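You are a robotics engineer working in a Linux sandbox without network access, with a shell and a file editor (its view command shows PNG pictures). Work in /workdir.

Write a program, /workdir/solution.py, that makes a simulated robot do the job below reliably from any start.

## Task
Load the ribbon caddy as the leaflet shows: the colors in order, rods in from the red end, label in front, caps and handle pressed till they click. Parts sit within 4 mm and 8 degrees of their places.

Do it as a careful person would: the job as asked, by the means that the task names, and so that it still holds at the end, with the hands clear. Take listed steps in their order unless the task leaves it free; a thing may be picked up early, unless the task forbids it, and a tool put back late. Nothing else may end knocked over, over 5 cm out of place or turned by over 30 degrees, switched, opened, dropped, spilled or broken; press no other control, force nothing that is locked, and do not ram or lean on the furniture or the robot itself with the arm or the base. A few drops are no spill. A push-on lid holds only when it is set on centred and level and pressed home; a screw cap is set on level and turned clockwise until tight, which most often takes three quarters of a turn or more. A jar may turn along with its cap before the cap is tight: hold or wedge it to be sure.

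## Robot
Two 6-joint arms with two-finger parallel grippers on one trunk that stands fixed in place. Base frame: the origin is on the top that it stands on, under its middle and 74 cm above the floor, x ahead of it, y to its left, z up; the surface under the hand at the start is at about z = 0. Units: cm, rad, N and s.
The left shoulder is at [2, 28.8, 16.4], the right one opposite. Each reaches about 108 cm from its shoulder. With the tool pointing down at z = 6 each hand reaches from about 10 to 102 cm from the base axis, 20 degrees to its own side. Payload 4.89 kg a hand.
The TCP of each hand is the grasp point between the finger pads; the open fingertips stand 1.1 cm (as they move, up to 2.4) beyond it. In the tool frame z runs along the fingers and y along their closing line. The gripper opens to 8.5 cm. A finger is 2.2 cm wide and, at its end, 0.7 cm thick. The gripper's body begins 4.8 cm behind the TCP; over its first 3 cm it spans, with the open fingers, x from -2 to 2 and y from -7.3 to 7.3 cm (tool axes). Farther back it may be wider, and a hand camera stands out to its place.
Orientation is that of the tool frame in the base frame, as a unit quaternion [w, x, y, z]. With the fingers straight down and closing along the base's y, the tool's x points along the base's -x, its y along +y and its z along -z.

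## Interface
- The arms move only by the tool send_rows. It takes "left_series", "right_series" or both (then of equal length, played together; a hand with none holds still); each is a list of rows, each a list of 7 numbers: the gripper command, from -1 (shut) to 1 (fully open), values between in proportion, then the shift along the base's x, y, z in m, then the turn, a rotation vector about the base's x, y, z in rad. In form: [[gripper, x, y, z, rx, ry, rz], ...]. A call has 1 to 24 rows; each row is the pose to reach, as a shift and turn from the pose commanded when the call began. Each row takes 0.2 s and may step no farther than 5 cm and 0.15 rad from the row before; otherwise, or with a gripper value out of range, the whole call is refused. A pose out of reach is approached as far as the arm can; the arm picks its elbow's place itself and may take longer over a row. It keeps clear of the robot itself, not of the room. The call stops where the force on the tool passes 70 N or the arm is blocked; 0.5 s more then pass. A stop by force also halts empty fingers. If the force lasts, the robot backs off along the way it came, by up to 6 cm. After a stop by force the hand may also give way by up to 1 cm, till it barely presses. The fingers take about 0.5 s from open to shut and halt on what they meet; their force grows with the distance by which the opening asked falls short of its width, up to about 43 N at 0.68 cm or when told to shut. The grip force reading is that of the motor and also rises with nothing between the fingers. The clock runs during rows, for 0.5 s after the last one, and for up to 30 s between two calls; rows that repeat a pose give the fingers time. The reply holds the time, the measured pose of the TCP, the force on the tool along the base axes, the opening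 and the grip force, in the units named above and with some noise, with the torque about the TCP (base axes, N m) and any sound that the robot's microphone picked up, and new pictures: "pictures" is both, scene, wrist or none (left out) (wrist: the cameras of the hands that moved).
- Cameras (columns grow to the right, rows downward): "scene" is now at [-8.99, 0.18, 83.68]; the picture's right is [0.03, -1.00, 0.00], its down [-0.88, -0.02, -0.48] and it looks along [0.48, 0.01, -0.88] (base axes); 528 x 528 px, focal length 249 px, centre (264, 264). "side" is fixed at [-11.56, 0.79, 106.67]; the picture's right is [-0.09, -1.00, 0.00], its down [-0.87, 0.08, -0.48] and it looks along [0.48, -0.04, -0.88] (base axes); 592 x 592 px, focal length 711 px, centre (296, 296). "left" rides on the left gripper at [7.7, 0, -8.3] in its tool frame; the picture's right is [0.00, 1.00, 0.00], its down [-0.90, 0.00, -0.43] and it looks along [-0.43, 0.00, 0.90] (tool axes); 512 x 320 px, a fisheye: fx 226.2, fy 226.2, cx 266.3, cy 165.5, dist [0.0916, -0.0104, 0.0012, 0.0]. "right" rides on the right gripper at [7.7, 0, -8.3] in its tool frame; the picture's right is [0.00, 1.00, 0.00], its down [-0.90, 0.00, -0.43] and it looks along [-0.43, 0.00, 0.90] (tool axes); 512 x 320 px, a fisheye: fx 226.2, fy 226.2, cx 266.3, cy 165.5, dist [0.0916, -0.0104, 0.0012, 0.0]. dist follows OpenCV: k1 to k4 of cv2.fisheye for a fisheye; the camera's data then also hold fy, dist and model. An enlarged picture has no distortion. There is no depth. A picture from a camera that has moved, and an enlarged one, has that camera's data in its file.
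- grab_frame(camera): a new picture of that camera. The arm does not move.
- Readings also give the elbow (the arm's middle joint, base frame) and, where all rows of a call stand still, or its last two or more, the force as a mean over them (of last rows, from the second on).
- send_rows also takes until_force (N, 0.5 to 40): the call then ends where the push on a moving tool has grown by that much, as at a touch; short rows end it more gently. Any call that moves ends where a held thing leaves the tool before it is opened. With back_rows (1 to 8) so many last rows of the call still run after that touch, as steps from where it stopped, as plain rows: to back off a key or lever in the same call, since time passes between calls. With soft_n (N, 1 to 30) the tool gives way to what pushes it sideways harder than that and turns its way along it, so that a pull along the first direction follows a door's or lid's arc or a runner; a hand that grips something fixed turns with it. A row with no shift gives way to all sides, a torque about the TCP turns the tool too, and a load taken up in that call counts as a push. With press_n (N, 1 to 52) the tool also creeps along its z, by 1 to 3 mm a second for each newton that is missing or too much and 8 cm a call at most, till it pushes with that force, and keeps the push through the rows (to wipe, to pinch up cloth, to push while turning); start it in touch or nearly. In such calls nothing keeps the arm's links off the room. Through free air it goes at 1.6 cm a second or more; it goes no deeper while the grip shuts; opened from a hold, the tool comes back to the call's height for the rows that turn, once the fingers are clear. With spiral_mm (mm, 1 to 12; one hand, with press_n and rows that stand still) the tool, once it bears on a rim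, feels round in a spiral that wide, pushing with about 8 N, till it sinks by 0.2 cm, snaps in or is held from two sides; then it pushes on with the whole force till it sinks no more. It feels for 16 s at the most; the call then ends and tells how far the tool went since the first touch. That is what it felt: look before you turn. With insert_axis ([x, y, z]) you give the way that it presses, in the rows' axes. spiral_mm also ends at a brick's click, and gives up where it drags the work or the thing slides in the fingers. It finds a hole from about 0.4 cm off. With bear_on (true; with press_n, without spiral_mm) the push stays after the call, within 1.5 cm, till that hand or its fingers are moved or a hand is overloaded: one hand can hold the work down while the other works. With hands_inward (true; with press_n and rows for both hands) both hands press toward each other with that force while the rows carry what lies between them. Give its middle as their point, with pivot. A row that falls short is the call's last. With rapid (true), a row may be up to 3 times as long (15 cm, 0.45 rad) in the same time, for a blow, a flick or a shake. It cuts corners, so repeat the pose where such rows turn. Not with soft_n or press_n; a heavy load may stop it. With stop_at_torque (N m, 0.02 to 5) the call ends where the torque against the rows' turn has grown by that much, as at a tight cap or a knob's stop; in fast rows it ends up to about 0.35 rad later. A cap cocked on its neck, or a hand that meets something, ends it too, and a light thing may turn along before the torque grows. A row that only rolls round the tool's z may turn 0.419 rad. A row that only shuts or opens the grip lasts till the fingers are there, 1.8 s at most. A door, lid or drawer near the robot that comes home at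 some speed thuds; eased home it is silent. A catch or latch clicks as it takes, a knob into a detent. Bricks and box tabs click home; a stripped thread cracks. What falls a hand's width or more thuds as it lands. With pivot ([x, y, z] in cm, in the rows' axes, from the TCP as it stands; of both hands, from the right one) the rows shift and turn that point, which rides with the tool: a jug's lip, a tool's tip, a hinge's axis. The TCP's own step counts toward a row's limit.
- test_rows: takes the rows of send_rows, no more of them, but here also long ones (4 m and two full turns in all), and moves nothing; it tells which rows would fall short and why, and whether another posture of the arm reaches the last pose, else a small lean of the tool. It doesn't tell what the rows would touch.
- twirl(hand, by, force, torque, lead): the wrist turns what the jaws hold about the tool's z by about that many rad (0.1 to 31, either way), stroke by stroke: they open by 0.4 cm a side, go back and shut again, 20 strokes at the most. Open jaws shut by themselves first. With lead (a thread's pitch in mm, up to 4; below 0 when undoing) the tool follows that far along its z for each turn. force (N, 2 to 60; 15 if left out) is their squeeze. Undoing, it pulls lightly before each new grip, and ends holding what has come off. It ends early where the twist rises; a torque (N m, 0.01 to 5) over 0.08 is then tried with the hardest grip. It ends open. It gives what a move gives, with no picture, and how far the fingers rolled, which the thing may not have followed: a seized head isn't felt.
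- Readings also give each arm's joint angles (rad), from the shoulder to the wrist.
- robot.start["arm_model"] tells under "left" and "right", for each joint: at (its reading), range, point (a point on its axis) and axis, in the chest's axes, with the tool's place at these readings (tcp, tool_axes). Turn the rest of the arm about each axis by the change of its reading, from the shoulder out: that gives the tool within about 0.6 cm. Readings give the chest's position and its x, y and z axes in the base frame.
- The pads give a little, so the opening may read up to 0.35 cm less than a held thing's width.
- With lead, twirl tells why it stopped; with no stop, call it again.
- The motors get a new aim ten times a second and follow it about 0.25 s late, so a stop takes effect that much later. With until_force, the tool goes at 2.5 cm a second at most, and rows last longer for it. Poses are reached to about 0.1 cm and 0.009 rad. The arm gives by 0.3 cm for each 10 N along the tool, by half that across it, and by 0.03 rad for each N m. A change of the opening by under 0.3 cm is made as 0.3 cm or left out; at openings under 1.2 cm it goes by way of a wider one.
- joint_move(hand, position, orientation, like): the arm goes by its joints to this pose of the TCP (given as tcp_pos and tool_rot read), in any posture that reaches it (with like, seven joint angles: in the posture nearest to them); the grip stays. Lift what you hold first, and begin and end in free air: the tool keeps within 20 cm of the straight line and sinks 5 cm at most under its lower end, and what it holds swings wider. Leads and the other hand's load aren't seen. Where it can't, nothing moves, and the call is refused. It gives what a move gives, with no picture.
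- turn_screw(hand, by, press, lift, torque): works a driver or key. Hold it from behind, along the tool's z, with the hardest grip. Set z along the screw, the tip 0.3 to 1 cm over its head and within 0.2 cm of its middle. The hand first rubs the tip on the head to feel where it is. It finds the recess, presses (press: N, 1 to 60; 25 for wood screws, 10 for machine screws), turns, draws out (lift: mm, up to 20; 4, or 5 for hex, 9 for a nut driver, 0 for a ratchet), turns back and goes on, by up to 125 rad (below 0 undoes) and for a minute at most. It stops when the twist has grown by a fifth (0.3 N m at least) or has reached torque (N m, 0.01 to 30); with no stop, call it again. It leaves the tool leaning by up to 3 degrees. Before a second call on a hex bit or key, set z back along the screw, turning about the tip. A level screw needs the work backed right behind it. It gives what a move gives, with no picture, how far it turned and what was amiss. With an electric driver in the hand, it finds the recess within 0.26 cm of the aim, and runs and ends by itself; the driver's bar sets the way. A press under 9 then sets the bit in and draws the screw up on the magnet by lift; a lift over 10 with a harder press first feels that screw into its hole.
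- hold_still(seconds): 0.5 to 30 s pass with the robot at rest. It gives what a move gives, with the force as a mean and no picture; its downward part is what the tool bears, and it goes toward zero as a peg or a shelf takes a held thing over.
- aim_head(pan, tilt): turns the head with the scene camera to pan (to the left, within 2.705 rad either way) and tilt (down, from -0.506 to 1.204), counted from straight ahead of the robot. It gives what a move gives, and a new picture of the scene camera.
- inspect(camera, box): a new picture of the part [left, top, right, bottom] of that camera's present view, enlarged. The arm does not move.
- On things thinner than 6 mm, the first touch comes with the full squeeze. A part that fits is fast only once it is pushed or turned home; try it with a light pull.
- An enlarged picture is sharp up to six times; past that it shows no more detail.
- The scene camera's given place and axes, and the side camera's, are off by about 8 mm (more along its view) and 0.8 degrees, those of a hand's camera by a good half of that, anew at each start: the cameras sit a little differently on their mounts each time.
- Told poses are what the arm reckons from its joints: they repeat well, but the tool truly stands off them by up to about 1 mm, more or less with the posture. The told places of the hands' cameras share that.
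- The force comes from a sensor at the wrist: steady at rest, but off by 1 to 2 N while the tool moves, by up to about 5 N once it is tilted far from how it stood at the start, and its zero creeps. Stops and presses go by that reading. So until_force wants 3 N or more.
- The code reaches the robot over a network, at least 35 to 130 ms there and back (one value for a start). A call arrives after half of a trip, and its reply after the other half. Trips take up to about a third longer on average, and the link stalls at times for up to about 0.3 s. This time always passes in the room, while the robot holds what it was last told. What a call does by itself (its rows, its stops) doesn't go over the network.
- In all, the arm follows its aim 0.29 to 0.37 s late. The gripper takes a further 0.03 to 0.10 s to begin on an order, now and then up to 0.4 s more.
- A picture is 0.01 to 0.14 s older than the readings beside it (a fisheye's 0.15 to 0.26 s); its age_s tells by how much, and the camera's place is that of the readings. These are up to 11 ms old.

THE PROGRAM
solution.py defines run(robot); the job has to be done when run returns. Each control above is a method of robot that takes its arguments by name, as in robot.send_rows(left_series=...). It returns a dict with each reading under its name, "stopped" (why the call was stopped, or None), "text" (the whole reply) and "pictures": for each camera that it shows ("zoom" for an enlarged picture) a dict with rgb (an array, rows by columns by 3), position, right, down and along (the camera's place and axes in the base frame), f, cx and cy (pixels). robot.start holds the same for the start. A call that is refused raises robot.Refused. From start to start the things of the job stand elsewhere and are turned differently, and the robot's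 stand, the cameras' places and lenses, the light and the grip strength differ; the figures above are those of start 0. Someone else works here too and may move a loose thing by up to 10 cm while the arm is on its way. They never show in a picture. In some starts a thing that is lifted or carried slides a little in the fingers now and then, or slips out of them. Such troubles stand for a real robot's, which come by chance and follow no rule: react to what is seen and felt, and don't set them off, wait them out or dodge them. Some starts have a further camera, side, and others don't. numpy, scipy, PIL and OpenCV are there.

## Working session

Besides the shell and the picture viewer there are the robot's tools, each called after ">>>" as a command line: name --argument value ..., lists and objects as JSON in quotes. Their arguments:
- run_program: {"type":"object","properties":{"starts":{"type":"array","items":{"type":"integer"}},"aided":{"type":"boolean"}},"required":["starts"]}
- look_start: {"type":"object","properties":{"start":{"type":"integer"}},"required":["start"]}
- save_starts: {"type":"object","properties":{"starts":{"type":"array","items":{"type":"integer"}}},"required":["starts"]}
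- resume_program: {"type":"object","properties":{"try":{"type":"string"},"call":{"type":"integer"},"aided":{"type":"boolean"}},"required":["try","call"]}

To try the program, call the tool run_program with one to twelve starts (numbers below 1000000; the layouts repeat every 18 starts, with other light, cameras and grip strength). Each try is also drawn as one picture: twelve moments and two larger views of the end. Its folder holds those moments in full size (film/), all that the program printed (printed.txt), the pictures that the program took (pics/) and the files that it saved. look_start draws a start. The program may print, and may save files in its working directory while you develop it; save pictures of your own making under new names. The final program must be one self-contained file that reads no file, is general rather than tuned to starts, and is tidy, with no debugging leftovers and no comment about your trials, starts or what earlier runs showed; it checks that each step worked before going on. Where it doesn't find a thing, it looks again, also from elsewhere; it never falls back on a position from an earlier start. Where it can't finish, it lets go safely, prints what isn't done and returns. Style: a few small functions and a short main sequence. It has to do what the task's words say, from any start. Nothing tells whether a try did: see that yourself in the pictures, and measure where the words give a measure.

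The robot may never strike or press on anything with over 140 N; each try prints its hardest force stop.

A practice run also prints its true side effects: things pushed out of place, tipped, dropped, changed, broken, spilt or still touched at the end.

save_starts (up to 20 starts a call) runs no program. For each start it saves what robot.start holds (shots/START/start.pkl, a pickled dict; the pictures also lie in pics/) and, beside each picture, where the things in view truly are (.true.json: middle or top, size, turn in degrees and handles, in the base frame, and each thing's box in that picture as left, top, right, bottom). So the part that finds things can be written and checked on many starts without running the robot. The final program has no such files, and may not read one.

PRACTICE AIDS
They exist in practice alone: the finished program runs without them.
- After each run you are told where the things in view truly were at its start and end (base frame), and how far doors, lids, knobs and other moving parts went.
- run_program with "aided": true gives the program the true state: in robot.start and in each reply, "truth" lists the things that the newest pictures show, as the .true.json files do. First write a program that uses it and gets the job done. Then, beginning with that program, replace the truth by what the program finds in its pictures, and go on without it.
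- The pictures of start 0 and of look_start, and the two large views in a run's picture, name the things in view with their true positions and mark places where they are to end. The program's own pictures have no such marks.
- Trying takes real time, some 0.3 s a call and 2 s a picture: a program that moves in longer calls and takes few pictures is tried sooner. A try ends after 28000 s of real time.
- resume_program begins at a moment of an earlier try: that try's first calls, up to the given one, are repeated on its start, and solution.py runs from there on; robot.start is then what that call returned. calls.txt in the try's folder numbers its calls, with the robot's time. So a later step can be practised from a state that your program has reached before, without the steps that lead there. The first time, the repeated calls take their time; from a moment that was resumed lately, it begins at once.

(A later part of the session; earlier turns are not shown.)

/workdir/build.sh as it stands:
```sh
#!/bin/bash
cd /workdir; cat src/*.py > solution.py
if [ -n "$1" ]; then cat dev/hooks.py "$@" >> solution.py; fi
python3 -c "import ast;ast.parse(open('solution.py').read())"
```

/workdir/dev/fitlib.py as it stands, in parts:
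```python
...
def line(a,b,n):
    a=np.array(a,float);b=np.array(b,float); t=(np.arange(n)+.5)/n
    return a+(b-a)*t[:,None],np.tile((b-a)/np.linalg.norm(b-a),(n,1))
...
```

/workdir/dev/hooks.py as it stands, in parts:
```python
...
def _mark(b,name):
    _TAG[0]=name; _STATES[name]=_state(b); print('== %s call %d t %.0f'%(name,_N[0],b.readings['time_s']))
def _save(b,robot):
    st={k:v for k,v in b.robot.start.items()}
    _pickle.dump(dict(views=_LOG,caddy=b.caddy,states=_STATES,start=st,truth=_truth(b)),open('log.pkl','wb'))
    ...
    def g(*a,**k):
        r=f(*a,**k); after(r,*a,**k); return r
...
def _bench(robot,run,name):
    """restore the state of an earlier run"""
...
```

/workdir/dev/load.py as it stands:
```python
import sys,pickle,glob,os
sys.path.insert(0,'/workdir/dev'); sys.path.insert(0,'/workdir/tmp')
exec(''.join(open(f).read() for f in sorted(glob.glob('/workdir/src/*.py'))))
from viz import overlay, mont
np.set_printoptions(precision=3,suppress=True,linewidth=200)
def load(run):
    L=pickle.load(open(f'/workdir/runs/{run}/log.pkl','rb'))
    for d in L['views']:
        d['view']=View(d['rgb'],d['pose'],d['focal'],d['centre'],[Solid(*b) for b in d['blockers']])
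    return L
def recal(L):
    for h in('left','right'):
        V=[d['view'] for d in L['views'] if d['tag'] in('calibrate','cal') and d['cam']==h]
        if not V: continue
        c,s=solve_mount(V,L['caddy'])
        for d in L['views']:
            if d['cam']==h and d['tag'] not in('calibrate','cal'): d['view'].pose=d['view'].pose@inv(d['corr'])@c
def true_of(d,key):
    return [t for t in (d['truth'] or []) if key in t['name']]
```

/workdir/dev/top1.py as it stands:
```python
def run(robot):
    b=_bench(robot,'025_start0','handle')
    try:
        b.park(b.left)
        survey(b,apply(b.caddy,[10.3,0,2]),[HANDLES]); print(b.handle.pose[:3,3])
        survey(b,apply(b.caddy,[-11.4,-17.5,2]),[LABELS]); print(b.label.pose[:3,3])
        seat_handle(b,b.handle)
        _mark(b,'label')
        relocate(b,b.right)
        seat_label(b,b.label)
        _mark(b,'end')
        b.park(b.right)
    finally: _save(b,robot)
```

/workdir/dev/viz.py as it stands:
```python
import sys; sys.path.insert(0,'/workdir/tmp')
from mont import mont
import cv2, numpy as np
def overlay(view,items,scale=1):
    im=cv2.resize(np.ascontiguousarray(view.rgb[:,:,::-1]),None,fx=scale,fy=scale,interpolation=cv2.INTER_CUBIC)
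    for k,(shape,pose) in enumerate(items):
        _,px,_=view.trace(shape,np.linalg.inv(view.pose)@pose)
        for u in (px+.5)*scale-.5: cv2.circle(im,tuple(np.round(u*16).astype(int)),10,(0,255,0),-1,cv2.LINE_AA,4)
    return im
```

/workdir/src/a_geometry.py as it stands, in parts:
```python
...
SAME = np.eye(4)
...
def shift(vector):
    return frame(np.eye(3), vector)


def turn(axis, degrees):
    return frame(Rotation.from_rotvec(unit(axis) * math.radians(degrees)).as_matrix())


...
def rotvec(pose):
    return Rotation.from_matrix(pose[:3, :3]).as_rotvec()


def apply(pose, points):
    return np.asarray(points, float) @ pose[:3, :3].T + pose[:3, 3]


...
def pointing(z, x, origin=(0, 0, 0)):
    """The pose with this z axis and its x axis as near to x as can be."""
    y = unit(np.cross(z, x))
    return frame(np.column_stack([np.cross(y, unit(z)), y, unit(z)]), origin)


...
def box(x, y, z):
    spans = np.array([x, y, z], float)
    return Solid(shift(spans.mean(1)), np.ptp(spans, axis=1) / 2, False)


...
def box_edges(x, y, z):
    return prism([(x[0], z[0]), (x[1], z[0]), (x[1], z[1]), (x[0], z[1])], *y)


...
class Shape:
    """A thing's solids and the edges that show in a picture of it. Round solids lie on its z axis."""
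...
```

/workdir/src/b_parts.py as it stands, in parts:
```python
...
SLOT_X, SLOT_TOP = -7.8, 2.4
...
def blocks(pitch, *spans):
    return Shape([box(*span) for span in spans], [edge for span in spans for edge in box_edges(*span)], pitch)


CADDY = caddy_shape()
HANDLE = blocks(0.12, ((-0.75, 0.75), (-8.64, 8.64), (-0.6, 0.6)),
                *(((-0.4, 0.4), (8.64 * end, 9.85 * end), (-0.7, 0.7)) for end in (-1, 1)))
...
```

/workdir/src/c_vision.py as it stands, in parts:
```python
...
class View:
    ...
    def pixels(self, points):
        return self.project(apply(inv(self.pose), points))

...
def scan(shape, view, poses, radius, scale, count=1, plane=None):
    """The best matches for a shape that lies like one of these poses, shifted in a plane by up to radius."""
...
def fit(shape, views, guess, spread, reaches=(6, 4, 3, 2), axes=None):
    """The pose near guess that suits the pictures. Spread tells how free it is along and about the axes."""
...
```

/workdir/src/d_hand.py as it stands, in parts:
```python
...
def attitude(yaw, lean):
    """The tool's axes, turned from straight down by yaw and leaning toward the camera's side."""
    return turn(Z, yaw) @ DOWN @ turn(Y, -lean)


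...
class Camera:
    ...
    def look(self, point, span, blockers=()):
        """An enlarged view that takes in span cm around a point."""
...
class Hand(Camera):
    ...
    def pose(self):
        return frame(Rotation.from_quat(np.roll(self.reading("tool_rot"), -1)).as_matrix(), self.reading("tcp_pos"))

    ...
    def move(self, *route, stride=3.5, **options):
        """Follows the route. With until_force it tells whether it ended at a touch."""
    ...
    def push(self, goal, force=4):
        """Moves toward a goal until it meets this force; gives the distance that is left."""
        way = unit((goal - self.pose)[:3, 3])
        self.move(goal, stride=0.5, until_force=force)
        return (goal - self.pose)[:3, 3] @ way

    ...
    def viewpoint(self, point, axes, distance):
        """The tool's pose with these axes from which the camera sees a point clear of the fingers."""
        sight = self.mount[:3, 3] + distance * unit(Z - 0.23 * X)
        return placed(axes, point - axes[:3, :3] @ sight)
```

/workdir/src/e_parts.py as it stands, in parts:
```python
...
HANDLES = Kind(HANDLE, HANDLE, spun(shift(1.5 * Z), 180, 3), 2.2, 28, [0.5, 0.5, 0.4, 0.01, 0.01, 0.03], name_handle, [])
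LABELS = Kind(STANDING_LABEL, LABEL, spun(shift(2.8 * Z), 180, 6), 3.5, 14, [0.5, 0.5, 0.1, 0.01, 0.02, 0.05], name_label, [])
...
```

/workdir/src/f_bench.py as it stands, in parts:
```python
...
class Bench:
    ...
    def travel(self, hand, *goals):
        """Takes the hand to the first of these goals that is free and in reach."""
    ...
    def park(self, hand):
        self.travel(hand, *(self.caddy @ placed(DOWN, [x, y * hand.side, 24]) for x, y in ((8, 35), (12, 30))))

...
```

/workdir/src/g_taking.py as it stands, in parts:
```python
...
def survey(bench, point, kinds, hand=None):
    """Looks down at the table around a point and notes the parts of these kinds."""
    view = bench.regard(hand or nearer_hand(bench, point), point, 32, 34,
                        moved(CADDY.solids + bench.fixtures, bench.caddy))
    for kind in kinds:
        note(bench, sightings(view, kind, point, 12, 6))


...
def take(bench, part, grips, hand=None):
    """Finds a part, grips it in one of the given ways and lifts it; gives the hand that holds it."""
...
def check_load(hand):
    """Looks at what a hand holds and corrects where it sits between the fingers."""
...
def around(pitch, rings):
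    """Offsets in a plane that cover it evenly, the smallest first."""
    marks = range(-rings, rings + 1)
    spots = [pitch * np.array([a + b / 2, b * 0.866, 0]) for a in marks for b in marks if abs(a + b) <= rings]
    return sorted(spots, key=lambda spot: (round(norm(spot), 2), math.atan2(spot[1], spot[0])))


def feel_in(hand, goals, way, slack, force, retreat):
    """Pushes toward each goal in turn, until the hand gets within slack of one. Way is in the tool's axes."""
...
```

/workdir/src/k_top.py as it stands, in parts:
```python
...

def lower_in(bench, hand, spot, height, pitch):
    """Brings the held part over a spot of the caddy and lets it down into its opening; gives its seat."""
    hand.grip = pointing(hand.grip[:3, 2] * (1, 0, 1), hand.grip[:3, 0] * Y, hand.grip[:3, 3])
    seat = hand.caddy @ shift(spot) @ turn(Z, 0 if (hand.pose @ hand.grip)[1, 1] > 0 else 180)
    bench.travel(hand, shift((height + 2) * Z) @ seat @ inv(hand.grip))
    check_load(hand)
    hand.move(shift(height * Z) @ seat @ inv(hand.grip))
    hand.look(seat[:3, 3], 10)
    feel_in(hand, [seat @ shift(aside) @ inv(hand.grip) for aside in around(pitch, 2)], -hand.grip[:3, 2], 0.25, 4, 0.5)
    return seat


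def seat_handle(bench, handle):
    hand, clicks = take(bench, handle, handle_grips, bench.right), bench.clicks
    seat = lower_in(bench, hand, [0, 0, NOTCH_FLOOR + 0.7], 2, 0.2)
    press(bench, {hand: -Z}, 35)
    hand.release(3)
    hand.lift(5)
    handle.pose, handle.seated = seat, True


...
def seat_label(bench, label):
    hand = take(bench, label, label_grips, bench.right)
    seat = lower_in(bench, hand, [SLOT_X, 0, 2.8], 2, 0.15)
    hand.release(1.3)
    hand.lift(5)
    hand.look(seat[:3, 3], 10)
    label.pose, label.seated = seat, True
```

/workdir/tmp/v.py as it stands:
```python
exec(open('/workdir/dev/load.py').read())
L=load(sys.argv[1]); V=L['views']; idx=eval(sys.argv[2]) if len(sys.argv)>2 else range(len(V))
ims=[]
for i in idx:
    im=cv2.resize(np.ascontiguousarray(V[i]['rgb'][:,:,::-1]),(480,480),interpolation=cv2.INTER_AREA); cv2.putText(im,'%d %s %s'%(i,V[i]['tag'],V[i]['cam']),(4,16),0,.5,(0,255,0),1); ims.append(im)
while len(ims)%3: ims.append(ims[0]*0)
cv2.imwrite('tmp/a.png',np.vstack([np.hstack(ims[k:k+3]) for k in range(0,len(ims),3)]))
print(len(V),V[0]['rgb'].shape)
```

>>> resume_program --try "025_start0" --call 515 --aided true

```text
start 0: the program crashed; ended at 732 s after 60 calls; force stops 0; side effects: rc handle is still touched; picture: runs/027_start0/film.png
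truly, at the start (base frame, cm): purple satin reel middle [28.0, -19.7, 1.7], turned -90.0 degrees; blue satin reel middle [29.0, 15.3, 1.7], turned 73.0 degrees; green satin reel middle [30.9, -34.4, 1.7], turned 121.0 degrees; yellow satin reel middle [37.0, 13.8, 1.7], turned -90.0 degrees; black satin reel middle [39.3, -22.6, 1.7], turned 45.0 degrees; white satin reel middle [14.7, 28.5, 1.7], turned 116.0 degrees; pink satin reel middle [40.7, -31.3, 1.7], turned -138.0 degrees; red satin reel middle [36.6, 30.7, 1.4], turned -134.0 degrees; orange satin reel middle [25.4, -26.2, 1.7], turned -87.0 degrees; brown satin reel middle [43.3, 22.6, 1.4], turned -171.0 degrees; red headed rod middle [18.6, -2.9, 2.4], turned -180.0 degrees; red headed rod middle [15.0, -2.9, 2.4], turned -180.0 degrees; caddy label middle [18.0, -20.2, 2.8], turned -90.0 degrees; white rod cap middle [18.0, 12.3, 1.6], turned -90.0 degrees; white rod cap middle [17.0, 17.0, 1.6], turned 149.0 degrees; caddy handle middle [39.7, -2.7, 1.5], turned -90.0 degrees
truly, at the end (base frame, cm): purple satin reel middle [33.3, 4.2, 4.6], turned 1.0 degrees; blue satin reel middle [33.3, 0.9, 4.6], turned 1.0 degrees; green satin reel middle [33.4, -2.4, 4.6], turned -179.0 degrees; yellow satin reel middle [33.5, -5.6, 4.6], turned -179.0 degrees; black satin reel middle [33.5, -8.9, 4.6], turned 1.0 degrees; white satin reel middle [25.7, 4.0, 4.6], turned 1.0 degrees; pink satin reel middle [25.7, 0.7, 4.6], turned -179.0 degrees; red satin reel middle [25.8, -2.5, 4.6], turned -179.0 degrees; orange satin reel middle [25.9, -5.8, 4.6], turned 1.0 degrees; brown satin reel middle [25.9, -9.0, 4.6], turned -179.0 degrees; red headed rod middle [33.4, -2.6, 4.5], turned -179.0 degrees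; red headed rod middle [25.9, -2.8, 4.5], turned -179.0 degrees; caddy label middle [18.0, -20.2, 2.8], turned -90.0 degrees; white rod cap middle [33.2, 8.4, 4.5], turned -179.0 degrees; white rod cap middle [25.7, 8.2, 4.5], turned 1.0 degrees; caddy handle middle [29.0, -2.8, 12.1], turned -89.0 degrees
[39.64 -2.8   1.35]
[ 17.94 -20.29   2.87]
  [529] push right left -0.02 F [-0.9  0.6 -0.5]
  load right moved [-0.03 -0.01 -0.12] [0.15 0.43 0.08] at [-0.08 -0.01  2.03]
  [539] push right left 0.74 F [-1.1 -0.1  0.7]
  [541] push right left 1.18 F [-1.4  0.5 -0.2]
  [543] push right left 0.85 F [-1.5  1.3 -0.4]
  [545] push right left 0.81 F [-1.6 -0.3 -0.3]
  [547] push right left 1.28 F [-0.9 -0.1 -0.6]
  [549] push right left 1.87 F [1.6 0.2 0.4]
  [551] push right left 2.01 F [-1.1  0.6  1. ]
  [553] push right left 1.99 F [-0.3 -0.2  1.7]
  [555] push right left 1.92 F [-0.2  0.1  0.1]
  [557] push right left 1.75 F [-1.8  0.9 -1.1]
  [559] push right left 2.23 F [-1.   0.2 -0.5]
  [561] push right left 2.08 F [-1.   0.  -0.1]
  [563] push right left 2.02 F [-1.3  0.3 -0.6]
  [565] push right left 1.90 F [-0.6  0.4  1. ]
  [567] push right left 1.88 F [-1.1  0.4 -0.4]
  [569] push right left 1.43 F [-2.5  0.5 -0.7]
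  [571] push right left 1.03 F [-0.9  0.  -0.8]
  [573] push right left 1.50 F [ 2.2  0.5 -0.5]
  [575] push right left 1.82 F [-0.8 -0.3  1.9]
Traceback (most recent call last):
  File "solution.py", line 1376, in run
    seat_handle(b,b.handle)
    ~~~~~~~~~~~^^^^^^^^^^^^
  File "solution.py", line 1256, in seat_handle
    seat = lower_in(bench, hand, [0, 0, NOTCH_FLOOR + 0.7], 2, 0.2)
  File "solution.py", line 1250, in lower_in
    feel_in(hand, [seat @ shift(aside) @ inv(hand.grip) for aside in around(pitch, 2)], -hand.grip[:3, 2], 0.25, 4, 0.5)
    ~~~~~~~^^^^^^^^^^^^^^^^^^^^^^^^^^^^^^^^^^^^^^^^^^^^^^^^^^^^^^^^^^^^^^^^^^^^^^^^^^^^^^^^^^^^^^^^^^^^^^^^^^^^^^^^^^^^^
  File "solution.py", line 1011, in feel_in
    raise Trouble(f"the {hand.load.name} does not go in")
<run_path>.Trouble: the handle does not go in
```

```bash
cd /workdir && python3 tmp/v.py 027_start0 "[2,3,4]"
```

```text
5 (512, 512, 3)
```

View /workdir/tmp/a.png

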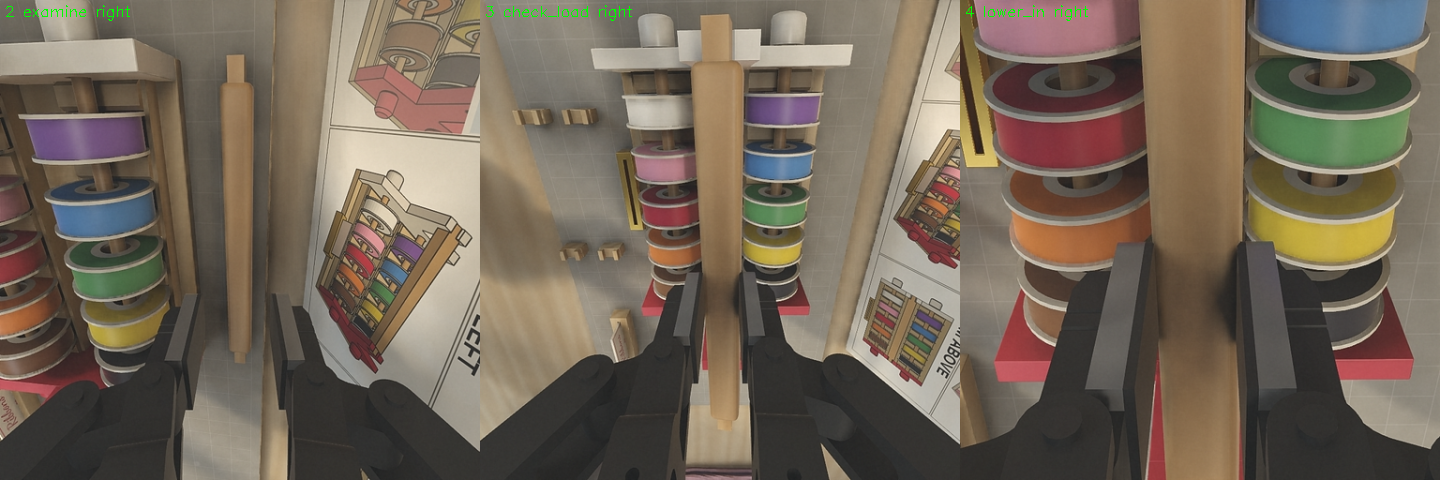

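```bash
cd /workdir && python3 - <<'EOF'
p='src/k_top.py'; s=open(p).read()
a=s.index('def lower_in'); b=s.index('def seat_handle')
s=s[:a]+'''def lower_in(bench, hand, spot, pitch):
    """Brings the held part over a spot of the caddy and lets it down most of the way; gives its seat."""
    hand.grip = pointing(hand.grip[:3, 2] * (1, 0, 1), hand.grip[:3, 0] * Y, hand.grip[:3, 3])
    seat = hand.caddy @ shift(spot) @ turn(Z, 0 if (hand.pose @ hand.grip)[1, 1] > 0 else 180)
    bench.travel(hand, seat @ shift(4 * Z) @ inv(hand.grip))
    check_load(hand)
    goals = [seat @ shift(aside + 0.6 * Z) @ inv(hand.grip) for aside in around(pitch, 2)]
    feel_in(hand, goals, -hand.grip[:3, 2], 0.25, 4, 0.9)
    return seat


'''+s[b:]
s=s.replace("NOTCH_FLOOR + 0.7], 2, 0.2)","NOTCH_FLOOR + 0.7], 0.2)").replace("[SLOT_X, 0, 2.8], 2, 0.15)","[SLOT_X, 0, 2.8], 0.15)\n    hand.push(seat @ shift(-0.3 * Z) @ inv(hand.grip))")
open(p,'w').write(s)
EOF
./build.sh dev/top1.py
```

```text
(no output)
```

>>> resume_program --try "025_start0" --call 515 --aided true

```text
start 0: the program crashed; ended at 736 s after 58 calls; force stops 0; side effects: rc handle is still touched; picture: runs/028_start0/film.png
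truly, at the start (base frame, cm): purple satin reel middle [28.0, -19.7, 1.7], turned -90.0 degrees; blue satin reel middle [29.0, 15.3, 1.7], turned 73.0 degrees; green satin reel middle [30.9, -34.4, 1.7], turned 121.0 degrees; yellow satin reel middle [37.0, 13.8, 1.7], turned -90.0 degrees; black satin reel middle [39.3, -22.6, 1.7], turned 45.0 degrees; white satin reel middle [14.7, 28.5, 1.7], turned 116.0 degrees; pink satin reel middle [40.7, -31.3, 1.7], turned -138.0 degrees; red satin reel middle [36.6, 30.7, 1.4], turned -134.0 degrees; orange satin reel middle [25.4, -26.2, 1.7], turned -87.0 degrees; brown satin reel middle [43.3, 22.6, 1.4], turned -171.0 degrees; red headed rod middle [18.6, -2.9, 2.4], turned -180.0 degrees; red headed rod middle [15.0, -2.9, 2.4], turned -180.0 degrees; caddy label middle [18.0, -20.2, 2.8], turned -90.0 degrees; white rod cap middle [18.0, 12.3, 1.6], turned -90.0 degrees; white rod cap middle [17.0, 17.0, 1.6], turned 149.0 degrees; caddy handle middle [39.7, -2.7, 1.5], turned -90.0 degrees
truly, at the end (base frame, cm): purple satin reel middle [33.2, 4.0, 4.6], turned 1.0 degrees; blue satin reel middle [33.2, 0.7, 4.6], turned 1.0 degrees; green satin reel middle [33.3, -2.6, 4.6], turned -179.0 degrees; yellow satin reel middle [33.3, -5.9, 4.6], turned -179.0 degrees; black satin reel middle [33.3, -9.2, 4.6], turned 1.0 degrees; white satin reel middle [25.6, 3.9, 4.6], turned 1.0 degrees; pink satin reel middle [25.6, 0.6, 4.6], turned -179.0 degrees; red satin reel middle [25.7, -2.7, 4.6], turned -179.0 degrees; orange satin reel middle [25.7, -6.0, 4.6], turned 1.0 degrees; brown satin reel middle [25.7, -9.2, 4.6], turned -179.0 degrees; red headed rod middle [33.3, -2.8, 4.5], turned -179.0 degrees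; red headed rod middle [25.7, -3.0, 4.5], turned -179.0 degrees; caddy label middle [18.0, -20.2, 2.8], turned -90.0 degrees; white rod cap middle [33.2, 8.2, 4.5], turned -179.0 degrees; white rod cap middle [25.5, 8.1, 4.5], turned 1.0 degrees; caddy handle middle [29.1, -2.8, 12.2], turned -90.0 degrees
[39.66 -2.78  1.3 ]
[ 17.93 -20.29   2.83]
  [529] push right left -0.05 F [-1.2  0.6  0.4]
  load right moved [ 0.07 -0.04 -0.23] [0.37 0.68 0.26] at [ 0.09 -0.04  1.9 ]
  [537] push right left 1.11 F [-0.9  0.7 -0.5]
  [539] push right left 1.34 F [-0.5  0.  -1. ]
  [541] push right left 0.81 F [-1.1  0.   0.2]
  [543] push right left 0.73 F [-1.6 -0.1 -0.2]
  [545] push right left 0.56 F [-2.5  0.4 -0.5]
  [547] push right left 0.71 F [ 1.7  0.1 -1.2]
  [549] push right left 0.79 F [ 1.3  2.1 -1.3]
  [551] push right left 1.37 F [-0.7 -0.1 -0.1]
  [553] push right left 1.23 F [-1.8  0.5 -0.3]
  [555] push right left 1.31 F [-1.2  0.4  1. ]
  [557] push right left 1.31 F [-1.2  0.2  1.1]
  [559] push right left 1.22 F [-1.2 -0.1 -0.2]
  [561] push right left 1.43 F [-0.8 -0.5  0.3]
  [563] push right left 1.22 F [-1.1  0.3 -0.2]
  [565] push right left 1.42 F [-1.   0.  -0.3]
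  [567] push right left 1.24 F [-0.9 -0.4  1.5]
  [569] push right left 1.18 F [-1.   0.1  1.1]
  [571] push right left 1.24 F [-1.1  0.5  0.3]
  [573] push right left 1.37 F [-1.   0.  -0.5]
Traceback (most recent call last):
  File "solution.py", line 1376, in run
    seat_handle(b,b.handle)
    ~~~~~~~~~~~^^^^^^^^^^^^
  File "solution.py", line 1255, in seat_handle
    seat = lower_in(bench, hand, [0, 0, NOTCH_FLOOR + 0.7], 0.2)
  File "solution.py", line 1249, in lower_in
    feel_in(hand, goals, -hand.grip[:3, 2], 0.25, 4, 0.9)
    ~~~~~~~^^^^^^^^^^^^^^^^^^^^^^^^^^^^^^^^^^^^^^^^^^^^^^
  File "solution.py", line 1011, in feel_in
    raise Trouble(f"the {hand.load.name} does not go in")
<run_path>.Trouble: the handle does not go in
```

```bash
cd /workdir && cat > dev/top2.py <<'EOF'
def run(robot):
    b=_bench(robot,'025_start0','handle')
    try:
        b.park(b.left)
        survey(b,apply(b.caddy,[10.3,0,2]),[HANDLES])
        survey(b,apply(b.caddy,[-11.4,-17.5,2]),[LABELS])
        hand=take(b,b.handle,handle_grips,b.right)
        hand.grip = pointing(hand.grip[:3, 2] * (1, 0, 1), hand.grip[:3, 0] * Y, hand.grip[:3, 3])
        seat = hand.caddy @ shift(10.7*Z) @ turn(Z, 0 if (hand.pose @ hand.grip)[1, 1] > 0 else 180)
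        b.travel(hand, seat @ shift(4 * Z) @ inv(hand.grip))
        hand.move(seat @ shift(1.9 * Z) @ inv(hand.grip))
        hand.look(seat[:3,3],20)
        for e in (1,-1): hand.look(apply(hand.caddy,[0,9.3*e,11.4]),5)
        _mark(b,'hover')
        b.travel(b.left,b.left.viewpoint(apply(b.left.caddy,[0,9.3,11.4]),attitude(-90,60),20))
        b.left.look(apply(b.left.caddy,[0,9.3,11.4]),5)
        _mark(b,'hover2')
    finally: _save(b,robot)
EOF
./build.sh dev/top2.py
```

```text
(no output)
```

>>> resume_program --try "025_start0" --call 515 --aided true

```text
start 0: the program ran to its end; ended at 689 s after 26 calls; force stops 0; side effects: rc handle is still touched; picture: runs/029_start0/film.png
truly, at the start (base frame, cm): purple satin reel middle [28.0, -19.7, 1.7], turned -90.0 degrees; blue satin reel middle [29.0, 15.3, 1.7], turned 73.0 degrees; green satin reel middle [30.9, -34.4, 1.7], turned 121.0 degrees; yellow satin reel middle [37.0, 13.8, 1.7], turned -90.0 degrees; black satin reel middle [39.3, -22.6, 1.7], turned 45.0 degrees; white satin reel middle [14.7, 28.5, 1.7], turned 116.0 degrees; pink satin reel middle [40.7, -31.3, 1.7], turned -138.0 degrees; red satin reel middle [36.6, 30.7, 1.4], turned -134.0 degrees; orange satin reel middle [25.4, -26.2, 1.7], turned -87.0 degrees; brown satin reel middle [43.3, 22.6, 1.4], turned -171.0 degrees; red headed rod middle [18.6, -2.9, 2.4], turned -180.0 degrees; red headed rod middle [15.0, -2.9, 2.4], turned -180.0 degrees; caddy label middle [18.0, -20.2, 2.8], turned -90.0 degrees; white rod cap middle [18.0, 12.3, 1.6], turned -90.0 degrees; white rod cap middle [17.0, 17.0, 1.6], turned 149.0 degrees; caddy handle middle [39.7, -2.7, 1.5], turned -90.0 degrees
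truly, at the end (base frame, cm): purple satin reel middle [33.3, 3.9, 4.6], turned 0.0 degrees; blue satin reel middle [33.3, 0.6, 4.6], turned 0.0 degrees; green satin reel middle [33.4, -2.7, 4.6], turned -180.0 degrees; yellow satin reel middle [33.4, -6.0, 4.6], turned -180.0 degrees; black satin reel middle [33.4, -9.3, 4.6], turned 0.0 degrees; white satin reel middle [25.7, 3.9, 4.6], turned 0.0 degrees; pink satin reel middle [25.7, 0.5, 4.6], turned -180.0 degrees; red satin reel middle [25.8, -2.7, 4.6], turned -180.0 degrees; orange satin reel middle [25.8, -6.0, 4.6], turned 0.0 degrees; brown satin reel middle [25.8, -9.3, 4.6], turned -180.0 degrees; red headed rod middle [33.4, -2.9, 4.5], turned -180.0 degrees; red headed rod middle [25.8, -3.0, 4.5], turned -180.0 degrees; caddy label middle [18.0, -20.2, 2.8], turned -90.0 degrees; white rod cap middle [33.4, 8.1, 4.5], turned -180.0 degrees; white rod cap middle [25.7, 8.0, 4.5], turned 0.0 degrees; caddy handle middle [29.5, -2.7, 12.3], turned -90.0 degrees
  [529] push right left 0.00 F [-0.9  0.8  0. ]
== hover call 538 t 684
== hover2 call 541 t 689
```

```bash
cd /workdir && python3 tmp/v.py 029_start0 "[4,5,6]"; python3 - <<'EOF'
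exec(open('/workdir/dev/load.py').read())
L=load('029_start0')
for d in L['views'][3:]: print(d['cam'],(d['tools']['right']@d['grips']['right'])[:3,3],d['caddy'][:3,3],d['openings'],[t for t in d['truth'] if 'handle' in t['name']])
EOF
```

```text
7 (512, 512, 3)
right [29.453 -2.659 12.753] [29.473 -2.754  0.141] {'left': 3.05, 'right': 1.63} [{'name': 'caddy handle', 'centre': [29.5, -2.7, 12.3], 'size': [19.7, 1.6, 1.4], 'yaw': -90.0, 'tilt': 7, 'foot_top_z': [11.2, 13.4]}]
right [29.453 -2.659 12.753] [29.473 -2.754  0.141] {'left': 3.05, 'right': 1.63} [{'name': 'caddy handle', 'centre': [29.5, -2.7, 12.3], 'size': [19.7, 1.6, 1.4], 'yaw': -90.0, 'tilt': 7, 'foot_top_z': [11.2, 13.4]}]
right [29.453 -2.659 12.753] [29.473 -2.754  0.141] {'left': 3.05, 'right': 1.63} [{'name': 'caddy handle', 'centre': [29.5, -2.7, 12.3], 'size': [19.7, 1.6, 1.4], 'yaw': -90.0, 'tilt': 7, 'foot_top_z': [11.2, 13.4]}]
left [29.463 -2.669 12.763] [29.504 -2.753 -0.065] {'left': 3.05, 'right': 1.63} [{'name': 'caddy handle', 'centre': [29.5, -2.7, 12.3], 'size': [19.7, 1.6, 1.4], 'yaw': -90.0, 'tilt': 7, 'foot_top_z': [11.2, 13.4]}]
```

View /workdir/tmp/a.png

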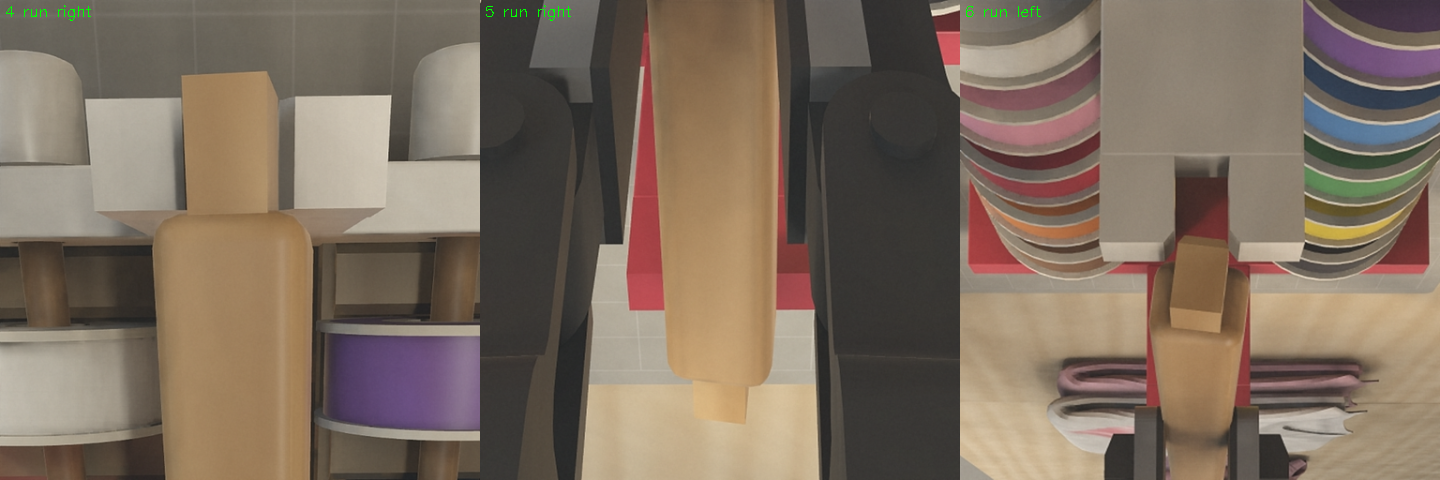

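```bash
cd /workdir && cat > tmp/t.py <<'EOF'
exec(open('/workdir/dev/load.py').read())
def H(w,l,h): return blocks(0.12, ((-w, w), (-l, l), (-h, h)),*(((-0.4, 0.4), (l * end, 9.85 * end), (-0.7, 0.7)) for end in (-1, 1)))
L=load('029_start0'); V=L['views']
d=V[3]; g=d['tools']['right']@d['grips']['right']; print(d['grips']['right'][:3,3], d['tools']['right'][:3,3])
T=Shape([box((-.75,.75),(-8.7,8.7),(-.6,.6)),box((-.4,.4),(-9.85,9.85),(-.7,.7))],[e for end in(-1,1) for e in box_edges((-.4,.4),(8.8*end,9.85*end),(-.7,.7))]+[np.array([(x,y,0.45) for y in(-8.5,8.5)]) for x in(-.79,.79)],.08)
ims=[]
for name,S in (('cur',HANDLE),('.78',H(.78,8.72,.5)),('T',T)):
    for run,i in (('029_start0',2),('028_start0',2),('027_start0',2)):
        e=load(run)['views'][i]; f=fit(S,[e['view']],shift([39.7,-2.7,1.5]),HANDLES.spread); print(name,'examine',round(f.quality,2),f.pose[:3,3],np.degrees(rotvec(f.pose)))
    for idx in ([3],[3,4],[3,4,5]):
        f=fit(S,[V[i]['view'] for i in idx],shift(-.3*Z)@g,[.3,.3,.3,.03,.12,.03],(10,6,4,3,2),axes=SAME); print(name,'hover',idx,round(f.quality,2),f.pose[:3,3],np.degrees(rotvec(f.pose)))
    ims.append(np.vstack([overlay(V[i]['view'],[(S,f.pose)]) for i in (3,4)]))
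for idx in ([3],[4],[3,4]):
    f=fit(CADDY,[V[i]['view'] for i in idx],d['caddy'],[.3,.3,.3,.001,.001,.02]); print('caddy',idx,round(f.quality,2),f.pose[:3,3],np.degrees(rotvec(f.pose)),np.degrees(rotvec(d['caddy'])))
cv2.imwrite('tmp/a.png',np.hstack(ims))
EOF
python3 tmp/t.py
```

```text
[-0.028  0.     2.059] [29.45 -2.57 14.81]
cur examine 0.62 [39.691 -2.676  1.962] [ 1.69   0.524 -0.159]
cur examine 0.62 [39.695 -2.676  1.959] [ 1.736  0.59  -0.156]
cur examine 0.62 [39.699 -2.661  1.977] [ 1.841  0.59  -0.156]
cur hover [3] 0.68 [29.466 -2.667 12.879] [ 0.164 -1.414  0.227]
cur hover [3, 4] 0.62 [29.47  -2.676 12.861] [ 0.044 -2.065  0.248]
cur hover [3, 4, 5] 0.56 [29.48  -2.687 13.05 ] [-1.417 -2.13   0.349]
.78 examine 0.71 [39.671 -2.753  1.859] [ 1.28   1.414 -0.104]
.78 examine 0.71 [39.67  -2.755  1.829] [ 1.152  1.334 -0.085]
.78 examine 0.71 [39.677 -2.738  1.857] [ 1.36   1.348 -0.1  ]
.78 hover [3] 0.72 [29.481 -2.734 12.748] [-0.988 -3.546  0.386]
.78 hover [3, 4] 0.68 [29.48  -2.74  12.743] [-1.014 -3.363  0.394]
.78 hover [3, 4, 5] 0.64 [29.481 -2.741 12.864] [-1.982 -3.295  0.427]
T examine 0.8 [39.772 -2.855  2.41 ] [ 0.344 -0.013 -0.018]
T examine 0.8 [39.773 -2.865  2.399] [0.267 0.177 0.004]
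T examine 0.81 [39.765 -2.851  2.358] [0.305 0.216 0.001]
T hover [3] 0.73 [29.437 -2.818 12.572] [-0.019  0.814  0.253]
T hover [3, 4] 0.69 [29.463 -2.821 12.563] [-0.055 -3.213  0.268]
T hover [3, 4, 5] 0.66 [29.476 -2.465 12.792] [-1.925 -3.867  0.431]
caddy [3] 0.62 [29.472 -2.714  0.162] [-0.021  0.074  0.264] [-0.049  0.026  0.135]
caddy [4] 0.42 [29.466 -2.717  0.169] [-0.001  0.023  0.171] [-0.049  0.026  0.135]
caddy [3, 4] 0.6 [29.47  -2.712  0.164] [0.021 0.071 0.252] [-0.049  0.026  0.135]
```

View /workdir/tmp/a.png

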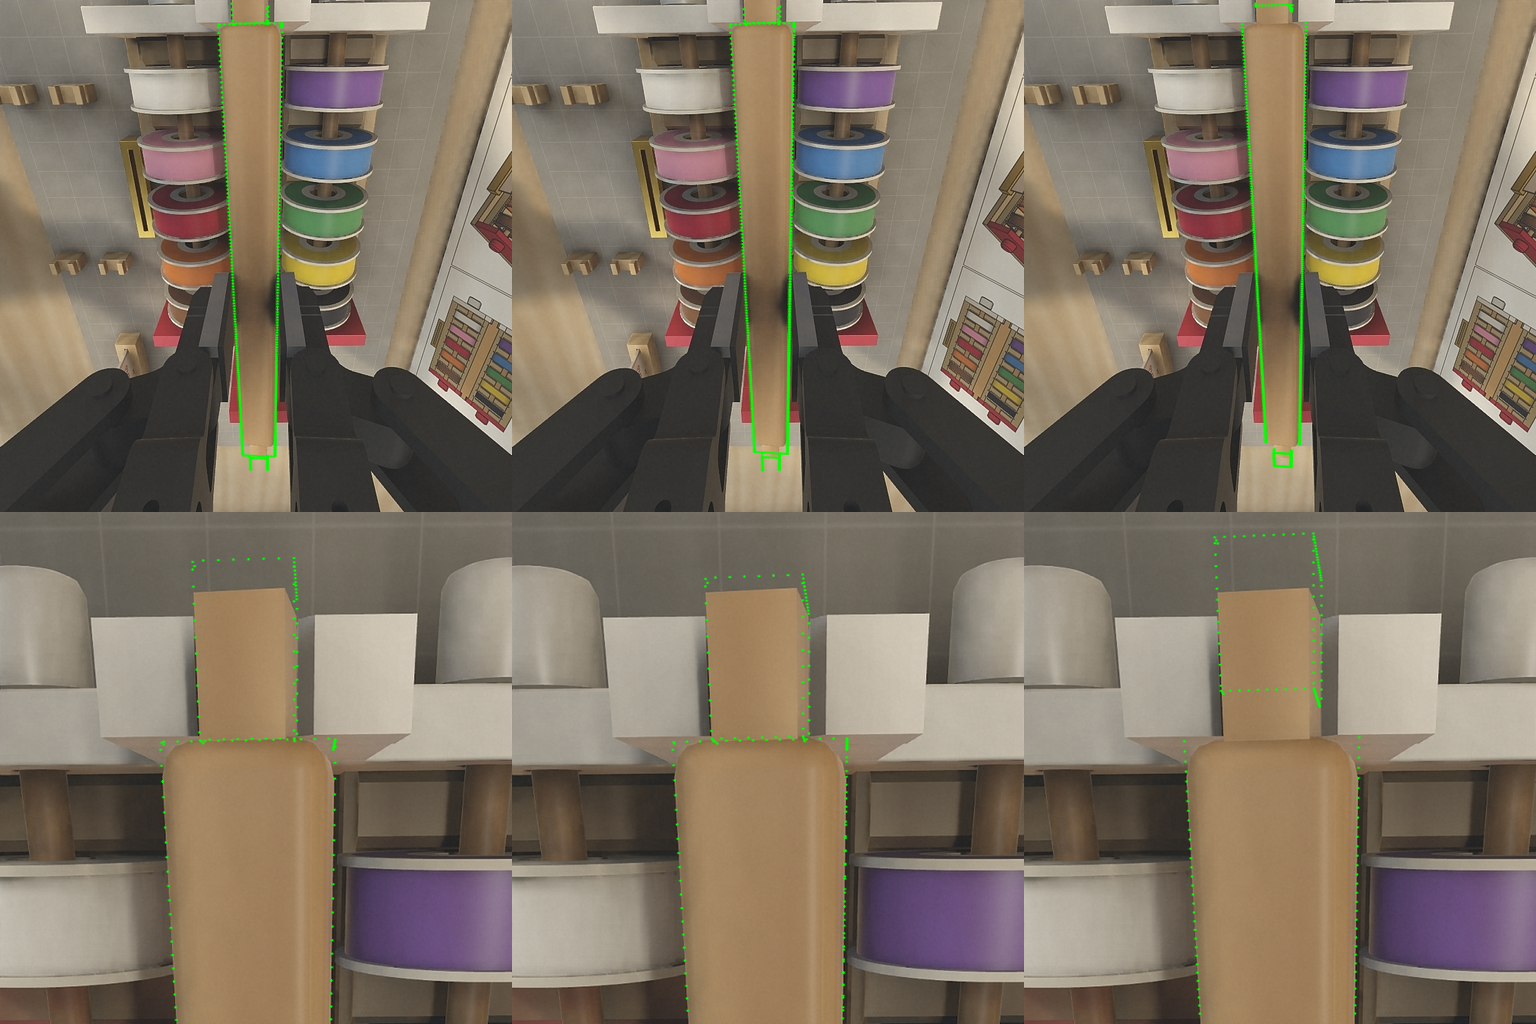

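```bash
cd /workdir && cat > tmp/t.py <<'EOF'
exec(open('/workdir/dev/load.py').read())
L=load('029_start0'); V=L['views']
v=V[2]['view']; print(v.pose[:3,3]); out=[]
c=fit(CADDY,[v],V[2]['caddy'],[.3,.3,.3,.001,.001,.02]); print(c.quality,c.pose[:3,3])
for z in (2.2+.14,1.9+.14):
    pl=shift([39.68,-2.72,z])
    st=np.stack(np.meshgrid(np.arange(-11,11,.015),np.arange(-1.5,1.5,.015)),-1)
    px=v.pixels(apply(pl,np.stack([st[...,1],st[...,0],0*st[...,0]],-1))).astype(np.float32)
    im=cv2.remap(v.rgb[:,:,::-1].copy(),px[...,0],px[...,1],cv2.INTER_CUBIC)
    for y in (-9.85,-8.75,8.75,9.85): cv2.line(im,(int((y+11)/.015),0),(int((y+11)/.015),40),(0,255,0),1)
    for x in (-.8,-.4,.4,.8):
        for u in (0,700,1420): cv2.line(im,(u,int((x+1.5)/.015)),(u+50,int((x+1.5)/.015)),(0,255,0),1)
    out.append(im)
cv2.imwrite('tmp/a.png',np.vstack(out))
EOF
python3 tmp/t.py
```

```text
[41.883  4.854 18.007]
0.5969353488941443 [29.459 -2.74   0.183]
```

View /workdir/tmp/a.png

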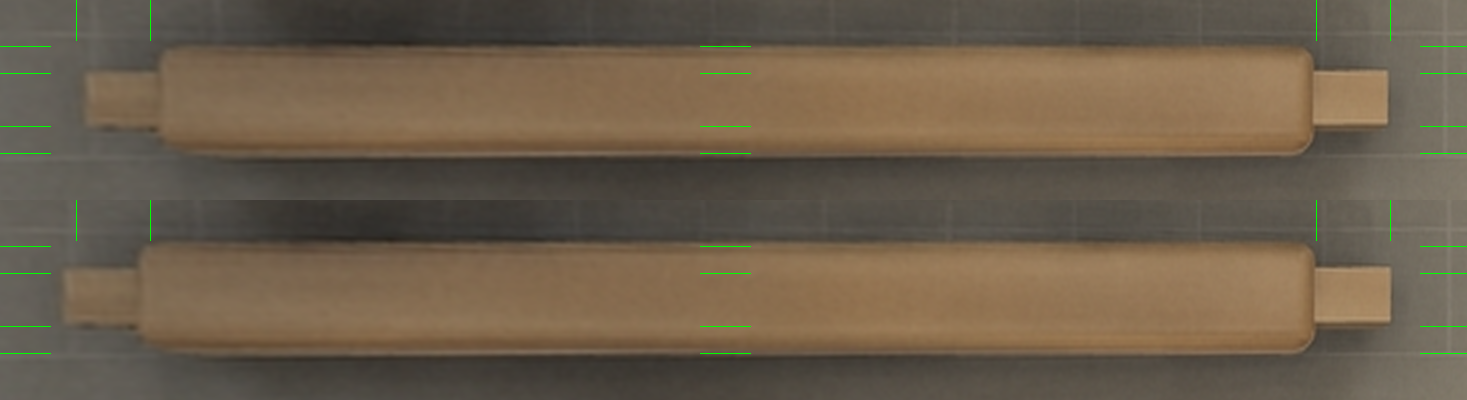

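```bash
cd /workdir && cat > tmp/t.py <<'EOF'
exec(open('/workdir/dev/load.py').read())
def H(w,h,y0,pitch=.06,sh=8.72):
    E=[]
    for end in (-1,1):
        E+=box_edges((-.4,.4),(8.75*end,9.85*end),(-.7,.7))[1:]
        E+=[np.array([(x,y*end,z) for y in(y0,8.5)]) for x in(-w,w) for z in (-h,h)]
        E+=[np.array([(x,sh*end,z) for x in(-.6,.6)]) for z in (-.55,.55)]
    return Shape([box((-w,w),(-8.72,8.72),(-.55,.55)),box((-.4,.4),(-9.85,9.85),(-.7,.7))],E,pitch)
R={r:load(r)['views'] for r in ('025_start0','027_start0','028_start0','029_start0')}
for name,S in (('7.5',H(.81,.5,7.5)),('5',H(.81,.5,5)),('0',H(.81,.5,0,.1))):
    for run,i in (('025_start0',-2),('029_start0',0),('029_start0',2),('027_start0',2)):
        e=R[run][i]; o=shift([39.7,-2.7,0]); t=scan(S,e['view'],[o@r for r in HANDLES.rests],12,.1,3,o@shift(2.2*Z))
        f=fit(S,[e['view']],t[0].pose,[.5,.5,.4,.001,.001,.03]); print(name,e['tag'],[round(x.quality,2) for x in t],round(f.quality,2),f.pose[:3,3],np.degrees(rotvec(f.pose)))
    for run,i in (('027_start0',3),('028_start0',3),('029_start0',3)):
        d=R[run][i]; tool=d['tools']['right']; g=tool@d['grips']['right']; g=shift(-.4*Z)@g@turn(Y,-7*np.sign(g[1,1]))
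        for sp in ([0.4, 0.1, 0.4, 0.03, 0.1, 0.03],):
            f=fit(S,[d['view']],g,sp,axes=tool); print(name,'held',round(f.quality,2),f.pose[:3,3],np.degrees(rotvec(f.pose)),[t['centre'] for t in d['truth'] if 'handle' in t['name']])
EOF
python3 tmp/t.py
```

```text
7.5 regard [0.58, 0.56, 0.5] 0.64 [39.653 -2.769  1.46 ] [-0.    -0.003  0.061]
7.5 regard [0.58, 0.55, 0.49] 0.65 [39.632 -2.766  1.397] [ 0.    -0.005  0.117]
7.5 examine [0.64, 0.55, 0.55] 0.68 [39.624 -2.746  1.5  ] [-0.     0.011  0.051]
7.5 examine [0.64, 0.56, 0.55] 0.7 [39.624 -2.748  1.475] [-0.007  0.01   0.087]
7.5 held 0.77 [29.497 -2.841 14.386] [-1.444 -4.616  0.275] [[29.6, -2.8, 14.4]]
7.5 held 0.77 [29.494 -2.746 14.573] [-1.272 -4.317  0.065] [[29.6, -2.7, 14.6]]
7.5 held 0.78 [29.473 -2.693 12.381] [-1.442 -4.507  0.422] [[29.5, -2.7, 12.3]]
5 regard [0.69, 0.58, 0.58] 0.55 [39.774 -2.626  0.927] [-0.    -0.005  0.009]
5 regard [0.7, 0.57, 0.56] 0.61 [39.792 -2.604  0.768] [0.001 0.001 0.065]
5 examine [0.78, 0.66, 0.61] 0.71 [39.626 -2.744  1.5  ] [-0.002  0.035  0.036]
5 examine [0.78, 0.67, 0.6] 0.73 [39.629 -2.746  1.476] [-0.012  0.031  0.062]
5 held 0.83 [29.498 -2.859 14.434] [-1.098 -3.94   0.23 ] [[29.6, -2.8, 14.4]]
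5 held 0.83 [29.49  -2.756 14.596] [-1.092 -3.614  0.029] [[29.6, -2.7, 14.6]]
5 held 0.84 [29.477 -2.691 12.403] [-1.382 -4.073  0.441] [[29.5, -2.7, 12.3]]
0 regard [0.77, 0.66, 0.65] 0.66 [40.025 -2.551 -0.135] [ 0.002  0.016 -0.138]
0 regard [0.78, 0.67, 0.66] 0.74 [40.016 -2.322 -0.121] [ 0.004  0.027 -0.051]
0 examine [0.86, 0.74, 0.72] 0.73 [39.624 -2.744  1.508] [-0.     0.051  0.035]
0 examine [0.86, 0.74, 0.72] 0.75 [39.629 -2.741  1.49 ] [-0.005  0.049  0.058]
0 held 0.8 [29.498 -2.867 14.457] [-0.953 -3.736  0.212] [[29.6, -2.8, 14.4]]
0 held 0.78 [29.49  -2.766 14.614] [-0.96  -3.5    0.012] [[29.6, -2.7, 14.6]]
0 held 0.83 [29.475 -2.683 12.428] [-1.318 -3.713  0.427] [[29.5, -2.7, 12.3]]
```

```bash
cd /workdir && sed -i "s/for name,S in .*/for name,S in (('6.5',H(.81,.5,6.5)),('8.3',H(.81,.5,8.3)),('7,.35',H(.81,.35,7))):/; s/for sp in (\[0.4, 0.1, 0.4, 0.03, 0.1, 0.03\],)/for sp in ([0.4, 0.1, 0.4, 0.03, 0.1, 0.03],[0.4, 0.1, 0.4, 0.003, 0.1, 0.03])/" tmp/t.py && python3 tmp/t.py
```

```text
6.5 regard [0.63, 0.58, 0.54] 0.58 [39.654 -2.771  1.445] [-0.001 -0.003  0.072]
6.5 regard [0.65, 0.58, 0.52] 0.61 [39.646 -2.762  1.37 ] [-0.001 -0.006  0.144]
6.5 examine [0.71, 0.61, 0.58] 0.7 [39.626 -2.744  1.501] [-0.     0.02   0.047]
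6.5 examine [0.71, 0.63, 0.58] 0.72 [39.628 -2.746  1.476] [-0.01   0.019  0.081]
6.5 held 0.82 [29.497 -2.851 14.414] [-1.23  -4.173  0.246] [[29.6, -2.8, 14.4]]
6.5 held 0.69 [29.508 -2.825 14.337] [-1.789 -6.495  0.331] [[29.6, -2.8, 14.4]]
6.5 held 0.82 [29.492 -2.747 14.578] [-1.243 -3.936  0.053] [[29.6, -2.7, 14.6]]
6.5 held 0.71 [29.508 -2.725 14.524] [-1.641 -6.471  0.127] [[29.6, -2.7, 14.6]]
6.5 held 0.81 [29.475 -2.693 12.392] [-1.406 -4.26   0.426] [[29.5, -2.7, 12.3]]
6.5 held 0.72 [29.476 -2.693 12.274] [-2.087 -6.774  0.553] [[29.5, -2.7, 12.3]]
8.3 regard [0.51, 0.49, 0.49] 0.7 [39.657 -2.768  1.467] [ 0.    -0.006  0.082]
8.3 regard [0.51, 0.5, 0.49] 0.69 [39.626 -2.764  1.403] [ 0.    -0.008  0.084]
8.3 examine [0.54, 0.5, 0.49] 0.65 [39.62  -2.745  1.502] [0.002 0.005 0.037]
8.3 examine [0.55, 0.5, 0.5] 0.66 [39.619 -2.75   1.475] [-0.004  0.007  0.075]
8.3 held 0.73 [29.507 -2.829 14.357] [-1.659 -4.895  0.353] [[29.6, -2.8, 14.4]]
8.3 held 0.64 [29.522 -2.815 14.312] [-1.999 -6.78   0.413] [[29.6, -2.8, 14.4]]
8.3 held 0.72 [29.504 -2.717 14.507] [-1.774 -5.265  0.15 ] [[29.6, -2.7, 14.6]]
8.3 held 0.7 [29.516 -2.703 14.473] [-2.031 -6.759  0.202] [[29.6, -2.7, 14.6]]
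8.3 held 0.71 [29.475 -2.698 12.316] [-1.817 -5.136  0.482] [[29.5, -2.7, 12.3]]
8.3 held 0.66 [29.48  -2.684 12.192] [-2.607 -6.96   0.617] [[29.5, -2.7, 12.3]]
7,.35 regard [0.61, 0.57, 0.52] 0.47 [39.871 -2.787  1.491] [-0.003 -0.005  0.46 ]
7,.35 regard [0.58, 0.57, 0.53] 0.41 [40.717  2.342  1.496] [-0.   -0.   84.05]
7,.35 examine [0.64, 0.58, 0.58] 0.68 [39.627 -2.745  1.505] [0.003 0.009 0.056]
7,.35 examine [0.65, 0.59, 0.58] 0.69 [39.627 -2.749  1.48 ] [-0.001  0.006  0.092]
7,.35 held 0.77 [29.497 -2.854 14.421] [-1.187 -4.459  0.262] [[29.6, -2.8, 14.4]]
7,.35 held 0.67 [29.511 -2.812 14.298] [-2.054 -6.667  0.335] [[29.6, -2.8, 14.4]]
7,.35 held 0.78 [29.494 -2.747 14.576] [-1.251 -4.252  0.063] [[29.6, -2.7, 14.6]]
7,.35 held 0.71 [29.51  -2.704 14.471] [-2.029 -6.632  0.158] [[29.6, -2.7, 14.6]]
7,.35 held 0.76 [29.479 -2.693 12.37 ] [-1.502 -4.671  0.465] [[29.5, -2.7, 12.3]]
7,.35 held 0.69 [29.485 -2.689 12.232] [-2.349 -6.883  0.539] [[29.5, -2.7, 12.3]]
```

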